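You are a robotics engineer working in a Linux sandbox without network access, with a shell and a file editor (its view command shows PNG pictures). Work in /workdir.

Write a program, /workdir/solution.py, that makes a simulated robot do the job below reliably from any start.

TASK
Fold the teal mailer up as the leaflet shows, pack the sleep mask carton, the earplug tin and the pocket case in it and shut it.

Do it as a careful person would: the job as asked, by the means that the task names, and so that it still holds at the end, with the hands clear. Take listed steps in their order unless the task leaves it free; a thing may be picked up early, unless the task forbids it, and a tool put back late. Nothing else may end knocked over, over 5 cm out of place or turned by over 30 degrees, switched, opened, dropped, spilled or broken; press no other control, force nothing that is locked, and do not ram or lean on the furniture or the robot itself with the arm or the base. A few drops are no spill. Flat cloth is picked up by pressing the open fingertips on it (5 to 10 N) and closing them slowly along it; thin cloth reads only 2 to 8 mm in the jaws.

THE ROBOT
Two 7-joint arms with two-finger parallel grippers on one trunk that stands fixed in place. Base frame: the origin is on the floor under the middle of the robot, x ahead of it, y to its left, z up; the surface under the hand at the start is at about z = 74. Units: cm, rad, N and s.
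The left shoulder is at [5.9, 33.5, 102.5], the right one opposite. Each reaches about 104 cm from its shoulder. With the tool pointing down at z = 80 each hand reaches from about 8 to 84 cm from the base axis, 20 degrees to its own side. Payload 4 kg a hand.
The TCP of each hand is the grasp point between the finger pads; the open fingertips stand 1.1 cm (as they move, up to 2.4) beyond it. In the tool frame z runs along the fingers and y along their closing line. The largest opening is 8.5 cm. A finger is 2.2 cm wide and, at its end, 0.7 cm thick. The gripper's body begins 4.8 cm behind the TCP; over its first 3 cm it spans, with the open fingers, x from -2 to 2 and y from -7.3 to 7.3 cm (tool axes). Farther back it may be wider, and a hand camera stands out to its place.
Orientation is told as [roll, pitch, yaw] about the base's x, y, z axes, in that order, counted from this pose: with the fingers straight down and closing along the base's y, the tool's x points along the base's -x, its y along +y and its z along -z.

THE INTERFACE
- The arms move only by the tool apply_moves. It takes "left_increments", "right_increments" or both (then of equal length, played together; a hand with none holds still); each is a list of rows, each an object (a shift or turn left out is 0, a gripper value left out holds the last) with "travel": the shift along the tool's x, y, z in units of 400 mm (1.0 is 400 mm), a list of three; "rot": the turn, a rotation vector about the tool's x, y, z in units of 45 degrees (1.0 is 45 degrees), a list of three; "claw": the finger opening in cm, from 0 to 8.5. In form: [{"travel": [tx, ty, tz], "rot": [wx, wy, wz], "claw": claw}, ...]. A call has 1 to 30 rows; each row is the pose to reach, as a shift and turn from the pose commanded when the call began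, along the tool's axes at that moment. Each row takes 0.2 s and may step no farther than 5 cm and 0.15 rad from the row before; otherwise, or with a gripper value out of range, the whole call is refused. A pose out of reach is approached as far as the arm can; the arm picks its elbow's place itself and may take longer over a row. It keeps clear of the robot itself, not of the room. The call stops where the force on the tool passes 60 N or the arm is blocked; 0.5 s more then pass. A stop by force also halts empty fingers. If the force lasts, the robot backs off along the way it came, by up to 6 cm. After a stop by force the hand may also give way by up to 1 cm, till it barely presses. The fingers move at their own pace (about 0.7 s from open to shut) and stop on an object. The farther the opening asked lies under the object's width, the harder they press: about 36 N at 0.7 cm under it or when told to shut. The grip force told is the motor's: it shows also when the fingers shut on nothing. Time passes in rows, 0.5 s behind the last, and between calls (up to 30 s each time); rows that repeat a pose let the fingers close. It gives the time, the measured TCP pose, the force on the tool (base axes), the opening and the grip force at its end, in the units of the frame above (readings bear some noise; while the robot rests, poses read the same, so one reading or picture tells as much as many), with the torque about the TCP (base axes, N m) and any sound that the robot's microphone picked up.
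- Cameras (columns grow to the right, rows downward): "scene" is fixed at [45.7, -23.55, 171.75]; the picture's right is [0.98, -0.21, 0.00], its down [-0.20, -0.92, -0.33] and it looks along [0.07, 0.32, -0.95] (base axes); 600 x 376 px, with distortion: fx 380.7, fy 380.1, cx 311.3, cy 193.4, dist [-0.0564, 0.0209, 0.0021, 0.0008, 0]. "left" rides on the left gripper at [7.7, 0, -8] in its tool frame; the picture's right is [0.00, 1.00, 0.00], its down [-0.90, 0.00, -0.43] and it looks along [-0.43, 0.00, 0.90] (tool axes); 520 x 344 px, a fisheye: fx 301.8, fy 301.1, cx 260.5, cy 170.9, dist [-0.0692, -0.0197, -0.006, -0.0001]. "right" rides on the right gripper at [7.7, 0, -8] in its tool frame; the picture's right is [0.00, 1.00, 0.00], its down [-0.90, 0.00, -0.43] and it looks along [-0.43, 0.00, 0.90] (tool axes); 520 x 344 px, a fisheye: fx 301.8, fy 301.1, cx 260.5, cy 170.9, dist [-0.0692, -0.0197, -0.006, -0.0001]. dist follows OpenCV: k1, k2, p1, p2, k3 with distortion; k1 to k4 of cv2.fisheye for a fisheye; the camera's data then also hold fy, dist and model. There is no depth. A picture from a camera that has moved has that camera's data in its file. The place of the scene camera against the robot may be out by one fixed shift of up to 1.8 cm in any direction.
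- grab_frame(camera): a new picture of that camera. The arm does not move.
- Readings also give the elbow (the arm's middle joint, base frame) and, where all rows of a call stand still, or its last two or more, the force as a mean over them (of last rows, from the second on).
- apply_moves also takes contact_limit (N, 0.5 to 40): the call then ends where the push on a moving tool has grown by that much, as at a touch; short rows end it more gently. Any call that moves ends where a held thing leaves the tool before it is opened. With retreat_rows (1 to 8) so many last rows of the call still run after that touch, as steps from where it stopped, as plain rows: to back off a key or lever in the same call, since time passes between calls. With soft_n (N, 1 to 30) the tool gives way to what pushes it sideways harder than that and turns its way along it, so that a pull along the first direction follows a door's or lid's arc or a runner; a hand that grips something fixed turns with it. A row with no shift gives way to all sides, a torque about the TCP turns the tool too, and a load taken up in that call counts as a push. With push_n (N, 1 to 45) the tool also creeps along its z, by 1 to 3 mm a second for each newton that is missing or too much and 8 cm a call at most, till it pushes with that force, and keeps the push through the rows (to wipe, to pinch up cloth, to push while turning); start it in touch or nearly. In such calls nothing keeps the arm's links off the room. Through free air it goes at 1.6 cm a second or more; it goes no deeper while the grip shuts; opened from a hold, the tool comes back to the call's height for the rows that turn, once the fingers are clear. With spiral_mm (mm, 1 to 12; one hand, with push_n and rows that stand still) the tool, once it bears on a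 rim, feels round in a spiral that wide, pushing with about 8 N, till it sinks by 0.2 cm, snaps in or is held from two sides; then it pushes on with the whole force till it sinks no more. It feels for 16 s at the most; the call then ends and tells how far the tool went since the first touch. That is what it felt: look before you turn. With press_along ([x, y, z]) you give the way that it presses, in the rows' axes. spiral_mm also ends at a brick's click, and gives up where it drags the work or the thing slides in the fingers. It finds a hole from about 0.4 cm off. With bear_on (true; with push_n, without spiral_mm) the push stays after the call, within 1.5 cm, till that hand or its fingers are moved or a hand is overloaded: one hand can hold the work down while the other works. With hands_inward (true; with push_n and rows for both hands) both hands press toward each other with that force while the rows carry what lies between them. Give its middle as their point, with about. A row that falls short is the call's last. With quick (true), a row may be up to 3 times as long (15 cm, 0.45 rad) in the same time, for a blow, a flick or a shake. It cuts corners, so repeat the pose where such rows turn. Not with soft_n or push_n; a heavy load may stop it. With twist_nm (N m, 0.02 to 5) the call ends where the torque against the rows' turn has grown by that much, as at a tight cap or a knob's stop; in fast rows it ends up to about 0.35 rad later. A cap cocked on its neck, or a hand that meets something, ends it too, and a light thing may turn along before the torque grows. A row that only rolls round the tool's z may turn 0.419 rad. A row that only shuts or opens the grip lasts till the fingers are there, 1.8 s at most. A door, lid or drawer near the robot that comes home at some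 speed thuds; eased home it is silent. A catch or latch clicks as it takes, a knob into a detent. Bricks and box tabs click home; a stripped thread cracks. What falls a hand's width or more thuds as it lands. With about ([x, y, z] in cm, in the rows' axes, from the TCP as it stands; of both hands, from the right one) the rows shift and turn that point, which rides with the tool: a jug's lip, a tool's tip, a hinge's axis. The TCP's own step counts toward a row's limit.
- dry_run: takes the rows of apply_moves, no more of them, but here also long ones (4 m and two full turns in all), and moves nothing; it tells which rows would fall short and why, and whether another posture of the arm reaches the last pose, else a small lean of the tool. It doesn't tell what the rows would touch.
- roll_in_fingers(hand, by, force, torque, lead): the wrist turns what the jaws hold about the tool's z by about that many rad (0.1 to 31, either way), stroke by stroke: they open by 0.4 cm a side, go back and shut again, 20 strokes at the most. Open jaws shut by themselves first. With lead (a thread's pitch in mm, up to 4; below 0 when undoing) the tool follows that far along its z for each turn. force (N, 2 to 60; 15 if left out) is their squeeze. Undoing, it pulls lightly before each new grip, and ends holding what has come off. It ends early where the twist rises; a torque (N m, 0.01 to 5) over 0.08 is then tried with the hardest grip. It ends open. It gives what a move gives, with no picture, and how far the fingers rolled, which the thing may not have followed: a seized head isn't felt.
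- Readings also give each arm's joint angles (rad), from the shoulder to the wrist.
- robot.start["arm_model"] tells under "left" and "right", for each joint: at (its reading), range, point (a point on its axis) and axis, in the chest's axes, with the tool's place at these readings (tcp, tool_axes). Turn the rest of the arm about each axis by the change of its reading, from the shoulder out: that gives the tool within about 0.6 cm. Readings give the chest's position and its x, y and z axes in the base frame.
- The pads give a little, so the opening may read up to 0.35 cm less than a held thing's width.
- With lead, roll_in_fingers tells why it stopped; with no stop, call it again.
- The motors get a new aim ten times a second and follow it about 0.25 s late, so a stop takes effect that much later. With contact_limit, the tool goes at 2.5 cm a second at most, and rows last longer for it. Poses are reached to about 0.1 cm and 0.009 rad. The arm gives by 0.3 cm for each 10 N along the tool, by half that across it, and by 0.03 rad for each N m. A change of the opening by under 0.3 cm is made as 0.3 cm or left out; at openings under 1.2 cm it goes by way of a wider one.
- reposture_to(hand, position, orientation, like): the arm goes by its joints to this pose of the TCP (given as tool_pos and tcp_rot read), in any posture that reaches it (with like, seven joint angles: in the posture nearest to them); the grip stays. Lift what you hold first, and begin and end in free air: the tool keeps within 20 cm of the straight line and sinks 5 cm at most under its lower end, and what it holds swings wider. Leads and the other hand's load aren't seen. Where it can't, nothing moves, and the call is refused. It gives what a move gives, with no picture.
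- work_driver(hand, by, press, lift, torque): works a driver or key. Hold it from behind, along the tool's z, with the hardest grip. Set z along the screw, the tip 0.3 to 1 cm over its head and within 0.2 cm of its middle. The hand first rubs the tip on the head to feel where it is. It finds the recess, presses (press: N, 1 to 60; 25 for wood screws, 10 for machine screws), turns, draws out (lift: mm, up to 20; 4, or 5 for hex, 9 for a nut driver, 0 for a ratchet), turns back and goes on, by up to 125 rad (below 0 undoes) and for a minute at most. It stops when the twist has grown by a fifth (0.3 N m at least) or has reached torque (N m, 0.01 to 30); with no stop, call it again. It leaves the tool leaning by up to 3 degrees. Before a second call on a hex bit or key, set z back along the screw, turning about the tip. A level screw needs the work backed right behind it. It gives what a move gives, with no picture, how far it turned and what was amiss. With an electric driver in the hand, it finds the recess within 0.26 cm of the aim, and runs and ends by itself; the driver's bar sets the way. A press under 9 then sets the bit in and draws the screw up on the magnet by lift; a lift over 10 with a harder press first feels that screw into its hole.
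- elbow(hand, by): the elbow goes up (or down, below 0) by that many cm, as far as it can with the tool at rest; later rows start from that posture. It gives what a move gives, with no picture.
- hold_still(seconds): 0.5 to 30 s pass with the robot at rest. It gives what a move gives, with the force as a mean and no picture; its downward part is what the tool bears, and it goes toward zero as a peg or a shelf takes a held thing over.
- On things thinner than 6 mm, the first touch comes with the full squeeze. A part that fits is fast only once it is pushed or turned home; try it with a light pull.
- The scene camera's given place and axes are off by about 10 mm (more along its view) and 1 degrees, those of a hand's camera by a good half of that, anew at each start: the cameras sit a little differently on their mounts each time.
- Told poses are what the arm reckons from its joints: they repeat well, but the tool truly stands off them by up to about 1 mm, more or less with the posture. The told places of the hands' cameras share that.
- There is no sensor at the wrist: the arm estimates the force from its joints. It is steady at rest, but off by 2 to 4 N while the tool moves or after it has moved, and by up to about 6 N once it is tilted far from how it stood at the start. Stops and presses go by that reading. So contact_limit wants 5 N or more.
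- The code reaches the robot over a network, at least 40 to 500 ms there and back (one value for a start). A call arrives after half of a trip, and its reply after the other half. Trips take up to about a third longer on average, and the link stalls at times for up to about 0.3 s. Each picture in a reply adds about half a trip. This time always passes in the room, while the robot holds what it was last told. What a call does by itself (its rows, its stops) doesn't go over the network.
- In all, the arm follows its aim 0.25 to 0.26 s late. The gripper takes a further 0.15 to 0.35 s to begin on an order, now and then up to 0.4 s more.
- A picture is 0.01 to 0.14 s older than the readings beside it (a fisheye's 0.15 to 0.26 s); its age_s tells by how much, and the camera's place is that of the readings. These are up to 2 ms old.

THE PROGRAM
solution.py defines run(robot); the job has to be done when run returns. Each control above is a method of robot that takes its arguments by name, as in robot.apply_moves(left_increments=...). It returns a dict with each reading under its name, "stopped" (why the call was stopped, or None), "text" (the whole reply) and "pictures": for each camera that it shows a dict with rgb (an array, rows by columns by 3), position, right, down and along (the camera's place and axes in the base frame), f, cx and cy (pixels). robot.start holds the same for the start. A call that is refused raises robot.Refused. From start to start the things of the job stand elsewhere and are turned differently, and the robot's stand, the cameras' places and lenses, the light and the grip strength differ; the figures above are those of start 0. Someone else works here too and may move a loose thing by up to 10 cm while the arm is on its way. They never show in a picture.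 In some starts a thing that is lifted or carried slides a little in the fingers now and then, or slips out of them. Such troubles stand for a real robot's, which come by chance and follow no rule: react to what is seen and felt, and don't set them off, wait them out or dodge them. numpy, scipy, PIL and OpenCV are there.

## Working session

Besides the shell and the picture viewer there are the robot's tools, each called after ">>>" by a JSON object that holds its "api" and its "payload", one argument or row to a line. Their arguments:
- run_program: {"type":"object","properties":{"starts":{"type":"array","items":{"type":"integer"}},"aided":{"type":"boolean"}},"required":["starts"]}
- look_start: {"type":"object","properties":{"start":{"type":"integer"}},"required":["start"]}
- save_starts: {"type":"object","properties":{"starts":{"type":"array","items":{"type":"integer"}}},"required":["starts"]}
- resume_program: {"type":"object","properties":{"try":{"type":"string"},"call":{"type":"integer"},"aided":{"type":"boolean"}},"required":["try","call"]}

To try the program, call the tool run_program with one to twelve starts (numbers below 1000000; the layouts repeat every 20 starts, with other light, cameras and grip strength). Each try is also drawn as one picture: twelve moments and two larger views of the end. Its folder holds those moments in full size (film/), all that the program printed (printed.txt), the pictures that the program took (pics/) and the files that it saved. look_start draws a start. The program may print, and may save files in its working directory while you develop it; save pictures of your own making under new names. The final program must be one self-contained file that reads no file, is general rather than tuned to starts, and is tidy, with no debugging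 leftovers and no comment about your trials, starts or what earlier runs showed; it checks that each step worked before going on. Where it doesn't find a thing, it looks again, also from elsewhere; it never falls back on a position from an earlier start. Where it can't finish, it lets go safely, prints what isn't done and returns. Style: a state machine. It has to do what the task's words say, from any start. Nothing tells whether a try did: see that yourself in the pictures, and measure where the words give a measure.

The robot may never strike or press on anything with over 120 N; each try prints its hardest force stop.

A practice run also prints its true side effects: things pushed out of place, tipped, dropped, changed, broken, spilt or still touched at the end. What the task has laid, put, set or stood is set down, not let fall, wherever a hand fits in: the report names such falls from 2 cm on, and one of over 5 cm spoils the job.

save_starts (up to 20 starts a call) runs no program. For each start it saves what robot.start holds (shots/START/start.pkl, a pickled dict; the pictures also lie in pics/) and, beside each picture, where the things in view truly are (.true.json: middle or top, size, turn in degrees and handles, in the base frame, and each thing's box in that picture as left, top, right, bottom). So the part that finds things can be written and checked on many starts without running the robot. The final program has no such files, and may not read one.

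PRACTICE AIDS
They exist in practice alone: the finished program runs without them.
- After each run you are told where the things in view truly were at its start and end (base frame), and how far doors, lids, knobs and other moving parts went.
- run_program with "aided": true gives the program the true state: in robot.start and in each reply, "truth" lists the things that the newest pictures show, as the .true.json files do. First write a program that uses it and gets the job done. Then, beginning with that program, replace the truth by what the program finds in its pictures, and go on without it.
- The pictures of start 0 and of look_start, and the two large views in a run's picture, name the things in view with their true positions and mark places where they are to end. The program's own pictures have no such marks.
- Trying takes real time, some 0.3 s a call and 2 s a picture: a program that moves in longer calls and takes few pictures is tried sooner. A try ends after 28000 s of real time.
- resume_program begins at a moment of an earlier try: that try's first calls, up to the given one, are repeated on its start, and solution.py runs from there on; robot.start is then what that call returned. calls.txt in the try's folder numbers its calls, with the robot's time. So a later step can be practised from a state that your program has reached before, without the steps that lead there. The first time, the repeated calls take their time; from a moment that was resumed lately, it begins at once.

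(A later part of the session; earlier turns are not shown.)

>>> {"api": "run_program", "payload": {
  "starts": [5],
  "aided": true
}}

```text
start 5: the program ran to its end; ended at 25 s after 21 calls; force stops 0; side effects: none; picture: runs/052_start5/film.png
truly, at the start (base frame, cm): teal mailer middle [47.4, 19.4, 74.1], turned -17.0 degrees; sleep mask carton middle [60.4, -19.3, 75.3], turned -20.0 degrees; teal mailer inside top [47.5, 19.8, 74.3], turned -17.0 degrees; earplug tin middle [57.5, -26.3, 75.3], turned -32.0 degrees; pocket case middle [55.3, -32.9, 75.3], turned -16.0 degrees; order tray middle [57.7, -25.8, 74.5], turned -22.0 degrees; teal mailer right outer wall middle [58.9, 15.9, 74.1], turned to -0.0 degrees (shut 90.0, open 0.0); teal mailer right front ear middle [55.4, 7.9, 74.1], turned to -0.0 degrees (shut 90.0, open 0.0); teal mailer front wall middle [44.8, 11.0, 74.1], turned to 0.0 degrees (shut 90.0, open 0.0); teal mailer right wall top middle [62.2, 14.9, 74.1], turned to 0.0 degrees (shut 90.0, open 0.0); teal mailer right back ear middle [60.4, 24.5, 74.1], turned to 0.0 degrees (shut 90.0, open 0.0); teal mailer back wall middle [50.0, 27.8, 74.1], turned to -0.0 degrees (shut 90.0, open 0.0); teal mailer right inner wall middle [65.5, 13.9, 74.1], turned to 0.0 degrees (shut 90.0, open 0.0); teal mailer left outer wall middle [35.9, 22.9, 74.1], turned to -0.0 degrees (shut 90.0, open 0.0); teal mailer left front ear middle [34.3, 14.3, 74.1], turned to -0.0 degrees (shut 90.0, open 0.0); teal mailer left back ear middle [39.4, 30.9, 74.1], turned to 0.0 degrees (shut 90.0, open 0.0)
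truly, at the end (base frame, cm): teal mailer middle [49.8, 23.4, 74.2], turned -57.0 degrees; sleep mask carton middle [60.4, -19.3, 75.3], turned -20.0 degrees; teal mailer inside top [50.2, 23.6, 74.3], turned -57.0 degrees; earplug tin middle [57.5, -26.3, 75.3], turned -32.0 degrees; pocket case middle [55.3, -32.9, 75.3], turned -16.0 degrees; teal mailer left back ear middle [51.2, 37.3, 74.2], turned to -0.0 degrees (shut 90.0, open 0.0); teal mailer left lid wing middle [59.1, 41.3, 74.2], turned to 0.0 degrees (shut 90.0, open 0.0); teal mailer front wall middle [42.4, 18.7, 74.2], turned to -0.3 degrees (shut 90.0, open 0.0); teal mailer right front ear middle [48.4, 9.5, 74.2], turned to 0.1 degrees (shut 90.0, open 0.0); teal mailer back wall middle [57.2, 28.1, 74.2], turned to 0.1 degrees (shut 90.0, open 0.0); teal mailer lid middle [64.5, 32.8, 74.2], turned to 0.0 degrees (shut 90.0, open 0.0); teal mailer left outer wall middle [43.3, 33.5, 74.2], turned to 0.0 degrees (shut 90.0, open 0.0); teal mailer right outer wall middle [56.3, 13.3, 74.2], turned to 0.0 degrees (shut 90.0, open 0.0); teal mailer left wall top middle [41.5, 36.4, 74.2], turned to 0.0 degrees (shut 90.0, open 0.0); teal mailer right wall top middle [58.2, 10.3, 74.2], turned to 0.0 degrees (shut 90.0, open 0.0); teal mailer left inner wall middle [39.6, 39.3, 74.2], turned to 0.0 degrees (shut 90.0, open 0.0)
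truly, parts that move: teal mailer right outer wall turns from 90 (shut) to 0 (open) degrees: -0 at the start, -0 to -0 on the way, 0 at the end; teal mailer right front ear turns from 90 (shut) to 0 (open) degrees: -0 at the start, -0 to 0.1 on the way, 0.1 at the end; teal mailer front wall turns from 90 (shut) to 0 (open) degrees: 0 at the start, -0.3 to 0 on the way, -0.3 at the end; teal mailer right wall top turns from 90 (shut) to 0 (open) degrees: 0 at the start, 0 to 0 on the way, 0 at the end; teal mailer right back ear turns from 90 (shut) to 0 (open) degrees: 0 at the start, 0 to 0 on the way, 0 at the end; teal mailer back wall turns from 90 (shut) to 0 (open) degrees: -0 at the start, -0 to 0.1 on the way, 0.1 at the end; teal mailer right inner wall turns from 90 (shut) to 0 (open) degrees: 0 at the start, 0 to 0 on the way, -0 at the end; teal mailer left outer wall turns from 90 (shut) to 0 (open) degrees: -0 at the start, -0 to -0 on the way, 0 at the end
```

```bash
cd /workdir; dev/lg
```

```text
runs/052_start5
    [47.4, 19.4, 74.1] -17.0 0 
press      |l [ 8.52 10.8   0.28] F[ 0.8  2.2 10.4] o0.0 |r [ -8.49 -10.78   0.42] F[-1.7  1.9  8.9] o0.0
    [47.4, 19.4, 74.1] -17.0 0 
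-20        |l [11.47  7.44  0.27] F[-6.7  7.6  9.5] o0.0 |r [-11.48  -7.41   0.44] F[ 3.1 -2.9  6.3] o0.0
    [47.6, 19.5, 74.1] -31.0 0 
-40        |l [13.35  3.08  0.26] F[-2.  11.5 20.9] o0.0 |r [-13.17  -3.34   0.39] F[ 2.  -5.  15.5] o0.0
    [48.1, 19.4, 74.1] -47.0 0 
-60        |l [13.74 -1.81  0.31] F[0.5 5.7 4.4] o0.0 |r [-13.68   1.99   0.21] F[ 0.4 -1.3  2. ] o0.0
    [49.0, 19.0, 74.2] -55.0 0 
shift      |l [19.35 -2.05  0.31] F[-6.2 -0.   7.3] o0.0 |r [-7.7   2.01  0.35] F[-4.2  0.4  9.4] o0.0
    [49.8, 23.4, 74.2] -57.0 0 
    [49.8, 23.4, 74.2] -57.0 0 
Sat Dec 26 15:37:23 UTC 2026
```

```bash
cd /workdir; cat dev/mont.py; for r in 003_start0 018_start11 024_start11 040_start11 044_start11 048_start11; do echo $r $(ls runs/$r/pics | grep png | tr '\n' ' ' | cut -c1-900); done; cat runs/044_start11/pics/$(ls runs/044_start11/pics | grep left.json | tail -1)
```

```text
import sys,cv2,numpy as np,os
# mont.py out cols scale files...
out,cols,sc=sys.argv[1],int(sys.argv[2]),float(sys.argv[3])
ims=[]
for f in sys.argv[4:]:
    im=cv2.imread(f); im=cv2.resize(im,None,fx=sc,fy=sc,interpolation=cv2.INTER_CUBIC if sc>1 else cv2.INTER_AREA)
    g=np.percentile(im,97); im=np.clip((im/ max(g,60))**0.8*235,0,255).astype(np.uint8)
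    cv2.putText(im,os.path.basename(f)[:-4],(4,14),0,0.5,(0,255,255),1); ims.append(im)
H=max(i.shape[0] for i in ims); W=max(i.shape[1] for i in ims)
ims=[cv2.copyMakeBorder(i,0,H-i.shape[0],0,W-i.shape[1],0) for i in ims]
while len(ims)%cols: ims.append(np.zeros_like(ims[0]))
cv2.imwrite(out,np.vstack([np.hstack(ims[i:i+cols]) for i in range(0,len(ims),cols)]))
003_start0 000_left.png 000_right.png 000_scene.png 004_left.png 007_left.png 009_left.png 011_left.png 014_left.png 017_left.png 020_left.png 022_left.png 024_left.png
018_start11 000_left.png 000_right.png 000_scene.png 009_left.png 012_left.png 014_left.png 016_left.png 019_left.png 021_left.png 025_left.png 027_left.png 030_scene.png 032_scene.png 034_scene.png 036_scene.png 038_scene.png 040_scene.png 042_scene.png 043_right.png
024_start11 181_right.png 186_scene.png 187_left.png 188_right.png 191_scene.png 192_left.png 193_right.png 199_left.png 203_scene.png 204_left.png 205_right.png 211_left.png 215_scene.png 216_left.png 217_right.png 221_scene.png 222_left.png 223_right.png 226_scene.png 227_left.png 228_right.png 230_scene.png 231_left.png 232_right.png 235_scene.png 236_left.png 237_right.png 239_scene.png 240_right.png 242_scene.png 243_right.png 245_scene.png 246_right.png 248_scene.png 249_right.png 251_scene.png 252_right.png 254_scene.png 255_right.png 257_scene.png 258_right.png 260_scene.png 261_right.png 263_scene.png 264_right.png 266_scene.png 267_left.png 268_right.png
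040_start11 404_left.png 408_scene.png 409_left.png 411_scene.png 412_left.png 413_right.png
044_start11 415_scene.png 416_right.png 418_scene.png 419_right.png 421_scene.png 422_left.png 423_right.png 427_scene.png 428_left.png 429_right.png 431_scene.png 432_left.png 433_right.png 435_scene.png 436_left.png 437_right.png 439_scene.png 440_left.png 441_right.png 446_scene.png 447_left.png 448_right.png 451_scene.png 452_left.png 453_right.png 455_scene.png 456_left.png 457_right.png 459_scene.png 460_left.png 461_right.png 463_scene.png 464_left.png 465_right.png 468_scene.png 469_left.png 470_right.png
048_start11 512_scene.png 513_left.png 514_right.png 516_scene.png 517_left.png 518_right.png 520_scene.png 521_left.png 522_right.png 524_scene.png 525_left.png 526_right.png 528_scene.png 529_left.png 530_right.png 532_scene.png 533_left.png 534_right.png 536_scene.png 537_left.png 538_right.png 540_scene.png 541_left.png 542_right.png 544_scene.png 545_left.png 546_right.png 548_scene.png 549_left.png 550_right.png 552_scene.png 553_left.png 554_right.png 556_scene.png 557_left.png 558_right.png 560_scene.png 561_left.png 562_right.png 565_scene.png 566_left.png 567_right.png
{"position": [54.77, 22.37, 113.52], "right": [-0.9977, 0.0671, 0.001], "down": [0.0671, 0.9977, 0.0105], "along": [-0.0003, 0.0105, -0.9999], "f": 301.8, "cx": 260.5, "cy": 170.9, "fy": 301.1, "dist": [-0.0692, -0.0197, -0.006, -0.0001], "model": "fisheye", "age_s": 0.244}
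```

```bash
cd /workdir/runs; python3 ../dev/mont.py /tmp/m.png 3 1 003_start0/pics/0{04,11,22}_left.png 018_start11/pics/0{09_left,25_left,43_right}.png 024_start11/pics/{188_right,205_right,223_right}.png 044_start11/pics/{441_right,447_left,470_right}.png
```

```text
(no output)
```

View /tmp/m.png

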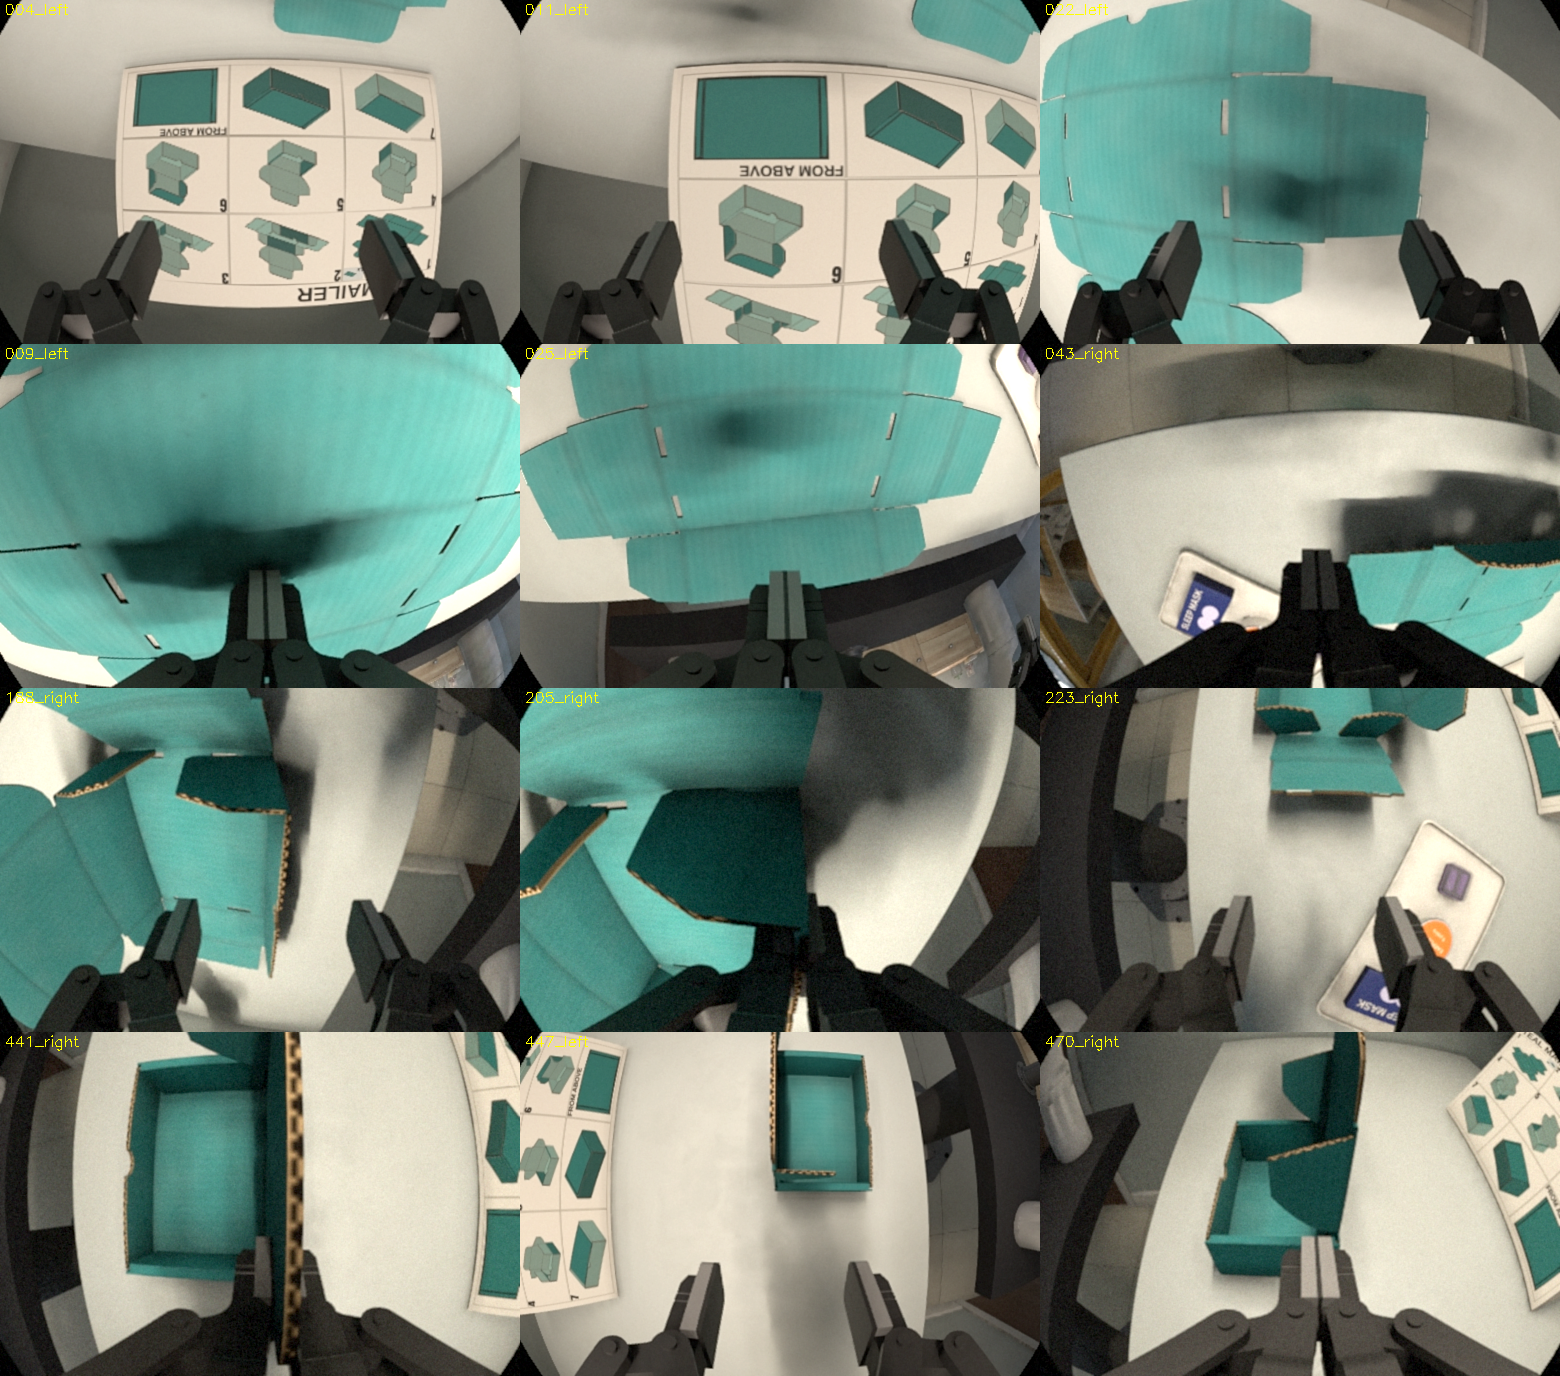

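```bash
cd /workdir; for r in 018 020 021 023 ; do echo == $r; sed -n '/^def main/,$p' runs/${r}_start11/solution.py; cut -c1-170 runs/${r}_start11/log.txt | head -48; done
```

```text
== 018
def main(robot):
    g=Rig(robot); g.setframe(); K=g.K
    g.both([K((0,5,18),ori(90),0),K((3,3,14),ori(180,20,10),0)],[K((-14.5,-10,14),R0,8.5)]); 
    pin(g,L,2.5,2,ori(180,20,10),1.4,pre=(-0.6,0))
    walk(g,Rt,118)
    g.go(Rt,K((-10,-25,16),R0,0))
    lift(g,L,12); g.pic(L); g.setframe()
    # pinch
    def W(a,r,v,o,lv=0):
        c,s=cs(a); return K((-5.65-r*c,v,0.135+r*s),rot('y',a-90)@ori(270,0,lv),o)
    g.go(L,K((-5,4,14),ori(270),8.5),W(70,10,4,8.5),W(70,3,4,7)); g.pic(L)
    g.go(L,W(70,3,4,0)); g.st('pinch',[L]); g.pic('scene')
    for a in (90,115,130,137):
        a0=a-20
        g.go(L,*[W(x,3,4,0) for x in np.linspace(max(70,a0),a,4)]); g.st(f'a {a}',[L]); g.pic('scene')
    g.go(L,*[W(x,3,4,0) for x in np.linspace(130,75,7)]); g.st(f'back',[L]); g.pic('scene')
    p,R,_=W(75,3,4,0)
    g.go(L,(p+[0,0,8],R)); g.st('up',[L]); g.pic('scene');g.pic(Rt)
pin        |l [2.52 2.02 0.61] F[ 3.3 -0.3 23.7] o0.0
edge       |r [-13.26  -0.02  -1.25] F[-9.6 -1.   3.6] o8.51
    left [48.5, 13.8, 74.1] -94.0 0 fw 11
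a 40       |r [-11.55   0.02   1.31] F[-9.9 -0.4 -0.9] o8.51
    left [48.6, 13.8, 74.1] -94.0 0 fw 34
a 70       |r [-8.35  0.12  3.12] F[-3.5  2.   0.3] o8.51
    left [48.6, 13.8, 74.1] -94.0 0 fw 66
a 100      |r [-5.54  0.14  3.61] F[-4.6 -0.1  4.9] o8.51
    left [48.6, 13.8, 74.1] -94.0 0 fw 98
a 118      |r [-4.08  0.17  3.15] F[-4.   4.   3.6] o8.51
    left [48.6, 13.8, 74.1] -94.0 0 fw 115
    left [48.6, 13.8, 74.1] -94.0 0 fw 58
    left [48.2, 13.8, 74.1] -94.0 0 fw 58
    left [48.2, 13.8, 74.1] -94.0 0 fw 58
pinch      |l [-6.43  3.96  3.2 ] F[ 0.5 -1.9  3.1] o0.27
    scene [48.6, 13.7, 74.2] -94.0 0 fw 69
a 90       |l [-5.6   3.93  3.47] F[-2.4 -2.8  4.4] o0.27
    scene [48.3, 13.7, 74.2] -94.0 0 fw 90
a 115      |l [-4.34  3.93  3.12] F[-1.4 -1.7  5.5] o0.27
    scene [48.1, 13.7, 74.1] -94.0 0 fw 115
a 130      |l [-3.62  3.99  2.7 ] F[ 0.  -3.1  5.4] o0.27
    scene [48.1, 13.7, 74.1] -94.0 0 fw 130
a 137      |l [-3.34  3.98  2.42] F[ 1.3 -3.4  6. ] o0.27
    scene [48.1, 13.7, 74.1] -94.0 0 fw 136, lfe -2, rfe -2
back       |l [-6.39  4.    3.31] F[-1.7 -1.3  5.8] o0.27
    scene [48.3, 13.7, 74.2] -94.0 0 fw 74, lfe -1, rfe -1
up         |l [-6.45  4.1  11.  ] F[-2.4 -1.8 -2.2] o0.27
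    scene [48.1, 13.8, 80.5] -94.0 13 fw 62, lfe -1, rfe -1
    right [48.1, 13.8, 80.5] -94.0 13 fw 62, lfe -1, rfe -1
== 020
def main(robot):
    g=Rig(robot); setf(g,48.3,13.7,-94); K=g.K
    RS=ori(-90,0,-65)
    g.both([W(g,70,3,4,None,dz=20)],[K((5,-24,14),ori(-60,0,-30),0),K((15.2,-18,9),RS,0)]); g.pic('scene')
    g.go(Rt,K((15.2,-17,3.4),RS),K((15.2,-9.5,3.4),RS)); g.st('under'); g.pic('scene')
    g.go(L,W(g,70,3,4,None,dz=0.1),step=2); g.pic('scene')
    op=(0,0,1.1)
    g.go(L,W(g,70,3,4,8.5,dz=0.1),K((-6.3,3,3),ori(270,4),8.5,op)); g.pic('scene')
    g.go(L,K((-6.3,3,0.6),ori(270,4),8.5,op),K((-6.3,3,-0.6),ori(270,4),8.5,op),step=0.5); g.st('pin'); g.pic('scene')
    def B(a,r=9.5):
        c,s=cs(a); return K((5.65+r*c+1.15*s,-9.5,0.135+r*s-1.15*c),RS)
    for a0,a1 in ((30,55),(60,85)):
        g.go(Rt,*[B(a) for a in np.linspace(a0,a1,4)]); g.st(f'a {a1}',[Rt]); g.pic('scene')
    g.go(Rt,*[B(a) for a in np.linspace(75,35,5)]); g.pic('scene')
    R2=ori(270,0,15)
    g.go(L,K((-6.3,3,2),ori(270,4),8.5,op),K((-6.3,3,8),ori(270,4),8.5,op),K((-4,18.5,8),R2,8.5,op),K((0,18.5,5),R2,8.5,op),K((0,18.5,1.5),R2,8.5,op))
    g.go(L,K((0,18.5,0.5),R2,8.5,op),K((0,18.5,-0.7),R2,8.5,op),step=0.5); g.st('pin'); g.pic('scene')
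    for a0,a1 in ((40,100),(105,125),(128,137),(139,145)):
        g.go(Rt,*[B(a) for a in np.linspace(a0,a1,7)]); g.st(f'a {a1}',[Rt]); g.pic('scene')
    g.go(Rt,*[B(a) for a in np.linspace(135,55,9)],K((15,-18,8),RS)); g.pic('scene'); g.pic(Rt)
    scene [47.7, 13.6, 91.1] -94.0 29 fw 41, lfe -1, rfe -1
under      |l [-6.65  4.01 22.96] F[-1.3 -2.3 -0.1] o0.27 |r [15.2  -9.46  3.38] F[-3.   0.7 -0.1] o0.0
    scene [47.7, 13.6, 91.1] -94.0 29 fw 41, lfe -1, rfe -1
    scene [48.4, 13.6, 75.6] -93.0 15 fw 84, lfe -1, low 2, rfe -1, rlw 3, row 1
    scene [48.4, 13.7, 75.7] -93.0 13 fw 74, lfe -1, low 1, rfe -1, rlw 3, row 1
pin        |l [-5.6   2.88 -1.06] F[ 2.5  0.4 14.1] o8.63 |r [15.17 -9.51  3.3 ] F[-3.5  1.  -3.7] o0.0
    scene [48.6, 13.7, 74.3] -93.0 1 bw 19, fw 74, lfe -1, low 1, l 3, rfe -1, rlw 24, row 1
a 55       |r [12.06 -9.54  7.28] F[-0.2 -0.9 -2.9] o0.0
    scene [48.5, 13.6, 74.1] -93.0 0 bw 51, fw 73, lfe -1, low 1, l 4, rfe -1, rlw 27
a 85       |r [ 7.63 -9.53  9.47] F[0.4 0.9 0.6] o0.0
    scene [48.1, 13.6, 74.1] -95.0 0 bw 79, fw 73, lfe -1, low 1, l 4, rfe -1, rlw 22
    scene [48.1, 13.6, 74.1] -95.0 0 bw 39, fw 73, lfe -1, low 1, l 1, rfe -1, rlw 12
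pin        |l [ 0.07 18.04 -0.77] F[-6.2 -3.  24.7] o8.55 |r [14.04 -9.56  4.65] F[-2.2  2.5 -1.8] o0.0
    scene [47.9, 13.8, 74.2] -95.0 0 bw 38, lfe -1, l 1, rlw 12
a 100      |r [ 5.13 -9.54  9.69] F[-0.   0.3 -2.2] o0.0
    scene [47.9, 13.9, 75.1] -95.0 4 lfe -1, liw 1, low 2, lwt 1, l 2, rlw 23
a 125      |r [ 1.17 -9.59  8.6 ] F[2.1 2.4 1.6] o0.0
    scene [47.9, 13.9, 75.2] -95.0 5 lbe -1, lfe -1, liw 1, low 2, lwt 2, rfe -1, rlw 25
a 137      |r [-0.44 -9.62  7.45] F[-1.1  1.2  1.1] o0.0
    scene [47.8, 13.9, 75.3] -95.0 5 lbe -2, lfe -1, liw 1, low 2, lwt 2, rfe -1, rlw 26
a 145      |r [-1.3  -9.61  6.54] F[-0.1  0.5  2.4] o0.0
    scene [47.7, 13.9, 75.2] -96.0 5 lbe -3, lfe -1, liw 1, low 2, lwt 2, rbe -1, rfe -1, rlw 29
    scene [47.7, 13.8, 74.2] -96.0 0 lbe -1, lfe -1, liw 1, lwt -0, rbe -1, rlw 13
    right [47.7, 13.8, 74.2] -96.0 0 lbe -1, lfe -1, liw 1, lwt -0, rbe -1, rlw 13
== 021
def main(robot):
    g=Rig(robot); setf(g,47.9,13.8,-95); K=g.K
    def B(a,r=9.5,v=-9.5,ln=65):
        c,s=cs(a); return K((5.65+r*c+1.15*s,v,0.135+r*s-1.15*c),ori(-90,0,-ln))
    state(g,'137')
    g.go(Rt,B(135,6,-5,35),step=1.5); state(g,'slid')
    for a in (143,149,154):
        g.go(Rt,B(a,6,-5,35),step=1); g.st(f'a {a}',[Rt]); state(g)
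    g.go(Rt,B(135,6,-5,35),B(135),*[B(a) for a in np.linspace(125,55,8)],K((15,-18,8),ori(-90,0,-65)),step=2); state(g,'rest')
   137 [47.8, 13.9, 75.3] -95.0 5 rlw 26 ?fw,bw,l
   slid [47.8, 13.8, 74.2] -96.0 0 bw 132, rlw 13 ?fw
a 143      |r [ 1.7  -4.93  4.84] F[0.6 2.7 3.8] o0.0
    [47.8, 13.8, 74.2] -96.0 0 bw 138, lbe -4, rbe -4, rlw 13 ?fw
a 149      |r [ 1.47 -4.91  4.61] F[2.8 2.9 5.7] o0.0
    [47.8, 13.8, 74.1] -96.0 0 bw 141, lbe -10, rbe -10, rlw 13 ?fw
a 154      |r [ 1.24 -4.91  4.35] F[2.3 2.4 8.4] o0.0
    [47.8, 13.8, 74.1] -96.0 0 bw 144, lbe -17, rbe -17, rlw 13 ?fw
   rest [47.8, 13.8, 74.2] -96.0 0 lbe -4, rbe -4, rlw 13 ?fw,bw,l
== 023
def main(robot):
    g=Rig(robot); setf(g,47.8,13.8,-96); K=g.K
    g.cmd[L]=K((0,18.5,-0.7),ori(270,0,15),8.5,(0,0,1.1))[:2]
    g.go(L,K((0,18.5,1.5),ori(270,0,15),8.5,(0,0,1.1)),K((0,19,11),ori(270,0,15),8.5),W(g,80,11,4.5,6,30))
    state(g); g.setframe()
    g.go(L,W(g,78,3,4.5,6,30),W(g,78,3,4.5,0,30)); g.go(L,W(g,90,2.9,4.5,0,30)); g.st('pinch',[L]); state(g); g.setframe()
    ear(g,Rt,1,-1,165,u0=6.0)
    ear(g,Rt,-1,-1,160)
    raise_side(g,Rt,L,-1)
    roll_side(g,Rt,-1)
    [47.8, 13.8, 74.2] -96.0 0 bw 66, fw 73, lbe -4, rbe -4, rlw 13 ?l
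pinch      |l [-5.22  4.15  3.02] F[-0.7 -2.   0.3] o0.27
    [48.4, 14.0, 74.2] -94.0 0 bw 68, fw 90, lbe -4, rbe -4, rlw 12 ?l
e 45       |r [  4.11 -11.55   2.91] F[-0.9 -0.9 -1.3] o0.0
    [48.4, 14.1, 74.2] -94.0 0 bw 78, fw 90, rbe 47, rlw 12 ?l
e 90       |r [ 2.44 -9.01  2.97] F[ 0.1 -0.8 -0.3] o0.0
    [48.4, 14.1, 74.2] -94.0 0 bw 82, fw 90, rbe 90, rlw 12 ?l
e 125      |r [ 2.6  -7.05  2.96] F[-2.1 -0.3 -0.3] o0.0
    [48.5, 14.1, 74.2] -94.0 0 bw 81, fw 90, rbe 120, rlw 12 ?l
e 165      |r [ 4.21 -5.18  2.98] F[-4.6 -0.1  0.2] o0.0
    [48.5, 14.2, 74.2] -93.0 0 bw 70, fw 89, rbe 150, rlw 12 
   rest [48.4, 14.1, 74.2] -94.0 0 bw 70, fw 90, rbe 80, rlw 12 ?l
e 45       |r [ -3.72 -11.61   3.02] F[-5.2  0.5 -1.8] o0.0
    [48.5, 14.2, 74.2] -93.0 0 bw 70, fw 90, lbe -4, rbe 80, rfe 38 ?l
e 90       |r [-2.04 -9.06  3.01] F[-4.5 -0.2 -0.2] o0.0
    [48.5, 14.1, 74.2] -93.0 0 bw 70, fw 90, rbe 80, rfe 88, rlw 12 ?l
e 125      |r [-2.18 -7.12  3.  ] F[-2.7 -1.1  0.4] o0.0
    [48.4, 14.1, 74.2] -94.0 0 bw 70, fw 90, rbe 80, rfe 123, rlw 12 ?l
e 160      |r [-3.59 -5.41  2.98] F[ 0.9 -0.7  1.3] o0.0
    [48.4, 14.0, 74.2] -94.0 0 bw 70, fw 90, lbe -4, rbe 80, rfe 164 ?l
   rest [48.4, 14.0, 74.2] -94.0 0 bw 70, fw 90, lbe -4, rbe 80, rfe 87 ?l
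   under [48.4, 14.6, 75.8] -94.0 7 bw 71, fw 89, lbe -4, low 3, lwt 4, rbe 80, rfe 87, row 3 ?l
   down [48.4, 14.1, 74.2] -93.0 1 bw 71, fw 90, lbe -4, rbe 79, rfe 87, riw 5, row 20, rwt 6 ?l
   60 [48.4, 14.1, 74.2] -94.0 0 bw 71, fw 90, rbe 79, rfe 87, riw 5, rlw 12, row 56, rwt 6 ?l
   102 [48.4, 14.1, 74.2] -94.0 0 bw 71, fw 90, rbe 91, rfe 90, riw 10, rlw 12, row 90, rwt 11 ?l
   rest [48.4, 14.1, 74.2] -94.0 0 bw 71, fw 90, lbe -4, rfe 87 ?l
   up [48.4, 14.1, 74.2] -94.0 0 bw 71, fw 90, rbe 86, rfe 89, riw 3, rlw 12, row 82, rwt 4 ?l
8.2 10.6   |r [  0.   -11.01  10.18] F[-3.1 -1.2  1. ] o4.98
    [48.4, 14.2, 74.2] -94.0 1 bw 71, fw 90, rbe 91, rfe 90, riw 9, rlw 12, row 90, rwt 10 ?l
6.5 9.8    |r [ 0.03 -9.35  9.49] F[-3.  -0.8  1.6] o4.98
    [48.4, 14.2, 74.2] -93.0 1 fw 90, rbe 92, rfe 90, riw 13, rlw 12, row 90, rwt 26 ?bw
5.2 8.4    |r [ 0.02 -7.97  8.1 ] F[-2.7 -1.9  4.3] o5.02
    [48.4, 14.1, 74.2] -93.0 1 fw 90, rbe 97, rfe 90, riw 13, rlw 12, row 90, rwt 51 ?bw
4.7 6.7    |r [ 0.   -7.49  6.48] F[-1.4 -0.6  4.6] o5.05
    [48.4, 14.1, 74.2] -93.0 1 bw 71, fw 90, rbe 100, rfe 90, riw 30, rlw 12, row 90, rwt 62 
4.7 5      |r [ 0.02 -7.32  4.93] F[-0.5 -0.3  5.7] o5.17
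    [48.4, 14.1, 74.2] -93.0 1 bw 71, fw 90, rbe 95, rfe 90, riw 72, rlw 12, row 90, rwt 48 ?l
4.7 3.5    |r [ 0.03 -7.09  3.52] F[-1.8  4.2  7. ] o5.43
    [48.4, 14.0, 74.2] -94.0 0 bw 71, fw 90, rbe 89, rfe 89, riw 92, rlw 12, row 88, rwt 41 ?l
o 3        |r [-0.03 -7.04  3.29] F[-1.9  8.9 16.7] o4.86
    [48.4, 13.9, 74.2] -94.0 1 bw 71, fw 90, rbe 89, rfe 90, riw 106, rlw 12, row 89, rwt 33 ?l
o 1.8      |r [-0.04 -7.13  3.3 ] F[-2.7 12.4 14. ] o4.83
    [48.4, 13.8, 74.2] -94.0 1 bw 71, fw 90, rbe 89, rfe 90, riw 107, rlw 12, row 89, rwt 32 ?l
o 0        |r [-0.04 -7.21  3.31] F[-3.4 13.5 13.5] o4.79
    [48.4, 13.8, 74.2] -94.0 0 bw 71, fw 90, rbe 89, rfe 90, riw 108, rlw 12, row 89, rwt 32 ?l
   ! ['stopped in row 4 (right hand): the held thing left the tool; the commanded pose is now the measured one']
   open [48.4, 14.1, 74.2] -94.0 0 bw 72, fw 89, rbe 80, rfe 87, riw 63, rlw 12, row 52, rwt 31 
```

```bash
cd /workdir; for r in 033 044 046 048 ; do echo == $r; sed -n '/^def main/,$p' runs/${r}_start11/solution.py; cut -c1-150 runs/${r}_start11/log.txt | head -40; done
```

```text
== 033
def main(robot):
    g=Rig(robot); setf(g,48.4,14.1,-94); K=g.K
    def F(v,z,o=3,lv=0): return K((0,-v,z),ori(0,0,lv),o,(0,o/2,tiplen(o)))
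    g.go(Rt,F(8.0,2.15,3)); g.st('open',[Rt]); state(g,cams=('scene',Rt))
    g.go(Rt,F(7.4,2.15),F(7.4,1.6)); g.st('back',[Rt]); state(g,cams=('scene',Rt))
    for v,z in ((7.7,1.6),(7.9,1.6),(8.1,1.6),(8.3,1.6),(8.5,1.6),(8.5,1.2),(8.5,0.8),(8.2,0.6)):
        g.go(Rt,F(v,z),step=0.1); g.st(f'{v} {z}',[Rt]); state(g,cams=(Rt,))
    g.go(Rt,F(6.5,0.6)); g.st('off',[Rt]); state(g,cams=(Rt,))
open       |r [-0.05 -9.4   2.22] F[-2.   3.7 -0.4] o3.04
    [48.4, 14.0, 74.2] -94.0 0 bw 82, fw 89, rbe 90, rfe 90, riw 112, rlw 13, row 90, rwt 64 ?l
back       |r [-0.   -8.86  1.66] F[-1.7  1.3  2.2] o3.04
    [48.4, 14.0, 74.2] -94.0 0 bw 82, fw 90, rbe 89, rfe 90, riw 107, rlw 13, row 90, rwt 64 ?l
7.7 1.6    |r [-0.04 -9.15  1.6 ] F[-1.5  1.3  0.8] o3.04
    [48.4, 14.0, 74.2] -94.0 0 bw 82, fw 90, rbe 90, rfe 90, riw 110, rlw 13, row 90, rwt 64 ?l
7.9 1.6    |r [-0.02 -9.31  1.6 ] F[-1.   1.   0.3] o3.04
    [48.4, 14.0, 74.2] -94.0 0 bw 82, fw 90, rbe 90, rfe 90, riw 112, rlw 13, row 90, rwt 64 ?l
8.1 1.6    |r [-0.01 -9.55  1.56] F[-1.4  1.7  0. ] o3.04
    [48.4, 14.0, 74.2] -94.0 0 bw 82, fw 90, rbe 90, rfe 90, riw 115, rlw 13, row 90, rwt 65 ?l
8.3 1.6    |r [-0.07 -9.71  1.64] F[-2.   3.6 -1.9] o3.04
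    [48.4, 13.9, 74.2] -94.0 0 bw 82, fw 90, rbe 90, rfe 90, riw 115, rlw 13, row 90, rwt 65 ?l
8.5 1.6    |r [-0.08 -9.83  1.65] F[-2.3  5.1 -1.4] o3.08
    [48.3, 13.8, 74.2] -94.0 0 bw 82, fw 89, rbe 90, rfe 90, riw 115, rlw 13, row 90, rwt 65 ?l
8.5 1.2    |r [-0.03 -9.8   1.46] F[-2.4  4.1  1.5] o3.08
    [48.4, 13.8, 74.2] -94.0 0 bw 82, fw 89, rbe 90, rfe 90, riw 115, rlw 13, row 90, rwt 65 ?l
8.5 0.8    |r [ 0.   -9.78  1.08] F[-2.6  3.9  3.7] o3.08
    [48.4, 13.9, 74.2] -94.0 0 bw 82, fw 90, rbe 90, rfe 90, riw 115, rlw 13, row 90, rwt 65 ?l
8.2 0.6    |r [ 0.01 -9.66  0.68] F[-1.6  2.8  4.1] o3.04
    [48.4, 13.9, 74.2] -95.0 0 bw 82, fw 90, rbe 90, rfe 90, riw 114, rlw 13, row 90, rwt 65 ?l
off        |r [-0.06 -8.04  0.63] F[-1.2  1.1  1.4] o3.04
    [48.4, 14.0, 74.2] -94.0 0 bw 82, fw 90, rbe 89, rfe 90, riw 103, rlw 13, row 89, rwt 60 ?l
== 044
def main(robot):
    g=Rig(robot); setf(g,48.7,15.2,-94); K=g.K
    g.only=('riw','rwt','fw')
    g.both([K((-4,16,22),ori(0),0),K((0,26,20),ori(90,0,50),0)],[K((-6,-10,16),ori(0,0,-10),0),K((-1,-8.2,9),ori(0),0)])
    for z in (5.5,4.8):
        g.go(Rt,K((-1,-8.2,z),ori(0),0),step=0.3); g.st('press',[Rt]); state(g,cams=('scene',Rt))
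    g.go(Rt,K((-1,-8.2,11),ori(0),0)); state(g,'off')
    g.only=('l','llw','rlw','tf','bw')
    g.go(Rt,K((-4,-12,27),ori(-40,0,-15),5),K((0,-12,29),ori(-90,0,-25),5))
    pinch_lid(g,Rt)
    wing(g,L,1,168)
    g.go(L,K((2,20,28),ori(90,0,40),5))
    unpinch_lid(g,Rt)
    g.both([K((5,13,29),ori(90,0,25),5)],[K((4,-22,28),ori(-90,0,-40),0),K((6,-26,20),ori(-90,0,-50),0)]); state(g); g.setframe()
    pinch_lid(g,L)
    wing(g,Rt,-1,168)
    unpinch_lid(g,L); state(g)
press      |r [-1.   -8.03  6.6 ] F[-2.4 -3.7 19.1] o0.0
    [48.7, 15.2, 74.1] -94.0 0 fw 89, riw 94, rwt 86
press      |r [-0.98 -7.99  6.52] F[-4.3 -6.6 29.5] o0.0
    [48.7, 15.2, 74.1] -94.0 0 fw 89, riw 86, rwt 94
   off [48.7, 15.1, 74.1] -94.0 0 fw 89, riw 86, rwt 93
lid        |r [ 5.64 -5.25 16.11] F[-2.2  0.1  0.6] o0.27
    [48.6, 15.1, 74.2] -94.0 0 bw 89, llw 0, l 0, rlw 8, tf -0
80         |l [ 1.87  9.12 12.98] F[-0.7 -1.5  0.4] o0.0 |r [ 5.65 -5.31 16.1 ] F[-3.8 -1.3  0.7] o0.3
    [48.3, 15.0, 74.2] -93.0 0 bw 89, llw 75, l -0, rlw 8, tf 1
max        |l [ 3.96  3.97 12.93] F[-2.9 -2.3 -0.6] o0.0 |r [ 5.71 -5.26 16.13] F[-1.6 -1.2  0.9] o0.3
    [48.6, 15.1, 74.2] -94.0 0 bw 89, llw 166, l 0, rlw 8, tf 0
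   rest [48.6, 15.1, 74.2] -94.0 0 bw 90, llw 90, l 0, rlw 8, tf 0
    [48.6, 15.1, 74.1] -94.0 0 llw 90, l 0, rlw 8, tf 0
lid        |l [ 5.67  5.25 16.04] F[-0.8 -2.4  0.5] o0.27
    [48.6, 15.1, 74.1] -94.0 0 bw 90, llw 90, l 0, rlw 8, tf 0
80         |l [ 5.63  5.32 16.05] F[-2.8 -0.7  0.9] o0.3 |r [ 1.86 -9.14 13.  ] F[ 0.4 -0.8  0.8] o0.0
    [48.3, 15.3, 74.2] -95.0 0 bw 90, llw 90, l -0, rlw 77, tf 1
max        |l [ 5.68  5.29 16.05] F[-1.2 -1.7 -0.3] o0.3 |r [ 3.96 -3.97 13.01] F[-3.3  0.7 -0.4] o0.0
    [48.7, 15.1, 74.2] -93.0 0 bw 90, llw 90, l 0, rlw 165, tf 0
   rest [48.6, 15.1, 74.2] -94.0 0 bw 90, llw 90, l 0, rlw 89, tf 0
    [48.6, 15.1, 74.1] -94.0 0 bw 90, llw 90, l 0, rlw 89, tf 0
== 046
def main(robot):
    g=Rig(robot); setf(g,48.6,15.1,-94); K=g.K
    g.only=('l','llw','rlw','tf')
    g.both([K((6,22,22),ori(140,0,45),0)],[K((6,-22,22),ori(-90,0,-75),4),K((6,-22,22),ori(-180,0,-85),4),TK(g,0,0,v=-14,o=4)])
    hold_roll(g,L,1)
    g.go(Rt,TK(g,0,0,o=4)); g.go(Rt,TK(g,0,0,o=0)); g.st('pinch',[Rt]); state(g)
    p0=(0,0)
    for p1 in ((42,15),(80,10),(42,45),(42,97),(42,52)):
        g.go(Rt,*[TK(g,*x) for x in np.linspace(p0,p1,8)[1:]]); p0=p1; g.st(f'{p1}'); state(g)
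    log(g.last['right_joint angles'])
    g.go(Rt,TK(g,42,52,o=4)); g.go(Rt,TK(g,42,52,o=4),TK(g,42,52,v=-11,o=4)); state(g,'rest')
    g.go(Rt,CG(g,32,40,1.5,-11),CG(g,32,40,1.5)); state(g,'cage')
    p0=(32,40)
    for p1 in ((42,52),(46,80),(50,108),(69,107)):
        g.go(Rt,*[CG(g,*x) for x in np.linspace(p0,p1,7)[1:]]); p0=p1; g.st(f'{p1}'); state(g)
hold       |l [3.62 8.23 6.94] F[-3.8 -2.1  8.2] o0.0
pinch      |r [ 5.64 -5.2  21.75] F[-2.6  0.8 -1. ] o0.3
    [48.6, 15.1, 74.1] -94.0 0 llw 90, l 1, rlw 89, tf -0
(42, 15)   |l [3.64 8.22 6.94] F[-3.2 -2.1  8.3] o0.0 |r [-5.32 -5.26 16.99] F[-1.5  1.1  2.6] o0.3
    [48.6, 15.1, 74.2] -94.0 0 llw 90, l 41, rlw 89, tf 14
(80, 10)   |l [3.66 8.23 6.94] F[-2.8 -2.   8.1] o0.0 |r [-9.53 -5.25  8.39] F[-2.4  1.7  0.9] o0.3
    [48.6, 15.1, 74.2] -94.0 0 llw 90, l 79, rlw 89, tf 9
(42, 45)   |l [3.68 8.25 6.95] F[-2.7 -2.1  8.1] o0.0 |r [-6.01 -5.19 14.87] F[-3.9  1.7 -1.3] o0.3
    [48.7, 15.0, 74.2] -93.0 0 llw 90, l 44, rlw 89, tf 42
(42, 97)   |l [3.68 8.27 6.95] F[-2.4 -2.   8.2] o0.0 |r [-4.6  -5.17 11.35] F[-1.6  1.9  1.4] o0.3
    [48.7, 15.0, 74.3] -94.0 1 llw 90, l 43, rlw 89, tf 95
(42, 52)   |l [3.69 8.24 6.95] F[-2.2 -2.3  8.2] o0.0 |r [-5.99 -5.2  14.33] F[-0.6  1.9 -1.3] o0.27
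    [48.7, 15.0, 74.2] -94.0 1 llw 90, l 43, rlw 89, tf 51
[-0.552, 1.976, -1.391, 2.065, -0.337, -0.061, 0.84]
   rest [48.7, 15.0, 74.1] -93.0 0 llw 90, l 43, rlw 89, tf 51
   cage [48.7, 15.0, 74.2] -93.0 0 llw 90, l 43, rlw 89, tf 51
(42, 52)   |l [3.69 8.17 6.95] F[-2.3 -3.1  8.2] o0.0 |r [-1.83 -4.14 14.11] F[-1.9  1.7  2.3] o7.37
    [48.7, 15.0, 74.1] -93.0 0 llw 90, l 44, rlw 89, tf 50
(46, 80)   |l [3.69 8.16 6.95] F[-2.1 -3.4  8.2] o0.0 |r [-2.38 -4.45 12.81] F[-4.7  3.   3.5] o6.31
    [48.8, 15.0, 74.1] -93.0 0 llw 90, l 52, rlw 89, tf 62
(50, 108)  |l [3.73 8.21 6.95] F[-2.  -3.1  8. ] o0.0 |r [-2.26 -4.75 11.6 ] F[-4.7  1.4  1.1] o4.86
    [49.6, 14.7, 74.1] -88.0 0 llw 90, l 62, rlw 89, tf 69
(69, 107)  |l [3.72 8.22 6.95] F[-2.  -2.9  8. ] o0.0 |r [-3.55 -4.68  8.79] F[-4.7 -0.2  2.3] o4.86
    [49.7, 14.7, 74.1] -87.0 0 llw 90, l 78, rlw 89, tf 66
== 048
def main(robot):
    g=Rig(robot); setf(g,48.7,15.0,-93); K=g.K
    g.only=('l','llw','rlw','tf')
    p,R=g.cmd[L]; g.go(L,(p-[0,0,0.5],R),step=0.3)
    g.go(Rt,TK(g,42,52,v=-18,o=4),K((-5,-18,24),ori(-90,0,-60),8),K((-4,-4,23),ori(-90,0,-20),8),CG(g,43,51,4.8,3),CG(g,43,51,4.8,0.3,0.3)); g.st('at'); state(g)
    p0=(43,51,4.8,0,0.4)
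    for p1 in ((58,68,4.8,0,0.4),(58,82,4.8,0,0.6),(51,95,4.8,0,0.6),(45,111,4.8,0,0),(60,110,4.4,0,0),(70,105,3.2,0,0)):
        g.go(Rt,*[CG(g,*x) for x in np.linspace(p0,p1,7)[1:]]); p0=p1; g.st(f'{p1[:2]}'); state(g)
    def Bp(phi,dz=0):
        c,s=cs(phi); B=np.array([5.65-7.65*s+0.135*c,6.435+7.65*c+0.135*s+dz]); return cage(g,B+[-6,0.3],B)
    g.go(Rt,Bp(70)); state(g,'open')
    for a in (78,85,90,93):
        g.go(Rt,Bp(a),step=0.4); g.st(f'{a}',[Rt]); state(g)
    g.go(Rt,Bp(90,8),step=0.6); state(g,'free')
    lift(g,L,6); robot.hold_still(seconds=20); state(g,'20s')
at         |l [3.76 8.17 6.86] F[-4.2 -2.3 17.5] o0.0 |r [-2.99  3.96 13.08] F[-4.1  1.4  0. ] o7.87
    [48.7, 15.0, 74.1] -93.0 0 llw 90, l 43, rlw 89, tf 50
(58, 68)   |l [3.76 8.15 6.86] F[-3.9 -2.2 17.8] o0.0 |r [-3.96  3.86  9.99] F[-1.2  1.8  1.7] o7.33
    [48.7, 15.0, 74.1] -93.0 0 llw 90, l 59, rlw 89, tf 64
(58, 82)   |l [3.77 8.16 6.86] F[-3.7 -2.2 17.3] o0.0 |r [-3.56  3.9   9.64] F[-1.2  0.   2.8] o6.8
    [48.7, 15.0, 74.1] -93.0 0 llw 90, l 60, rlw 89, tf 78
(51, 95)   |l [3.79 8.16 6.86] F[-3.4 -2.2 17.2] o0.0 |r [-2.69  3.77 10.52] F[-3.4 -0.9  0.6] o6.27
    [48.8, 15.0, 74.2] -93.0 0 llw 90, l 55, rlw 89, tf 89
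(45, 111)  |l [3.8  8.19 6.86] F[-3.3 -2.  17.3] o0.0 |r [-1.96  3.69 11.03] F[-4.6 -0.7  0.5] o5.05
    [48.8, 15.0, 74.2] -93.0 0 llw 90, l 49, rlw 89, tf 105
(60, 110)  |l [3.81 8.16 6.86] F[-2.9 -2.3 17.4] o0.0 |r [-2.88  3.69  9.15] F[-2.4  1.8  2.2] o4.75
    [48.8, 15.0, 74.1] -93.0 0 llw 90, l 61, rlw 89, tf 105
   ! ['stopped in row 6 (right hand): the held thing left the tool; the commanded pose is now the measured one']
(70, 105)  |l [3.8  8.17 6.98] F[-3.6 -2.2  4.8] o0.0 |r [-3.35  3.63  8.29] F[0.1 0.8 1.8] o4.22
    [48.9, 15.0, 74.1] -93.0 0 llw 90, l 71, rlw 89, tf 102
   open [48.9, 15.0, 74.1] -93.0 0 llw 90, l 72, tf 102
78         |r [-4.72  3.77  8.28] F[-0.2  2.1  2.1] o6.04
    [48.9, 15.0, 74.1] -93.0 0 llw 90, l 77, tf 100
85         |r [-4.91  3.7   7.22] F[-2.8  2.5  2.4] o6.0
    None None None llw 90, l 85, tf 94
90         |r [-4.93  3.69  6.64] F[-1.9  1.   3.6] o6.0
    None None None llw 90, l 90, tf 90
93         |r [-4.92  3.72  6.37] F[-2.4  0.4  5.1] o6.0
    None None None llw 90, l 92, tf 88
   free None None None llw 90, l 92, rlw 89, tf 88
   20s None None None llw 90, l 92, rlw 89, tf 88
```

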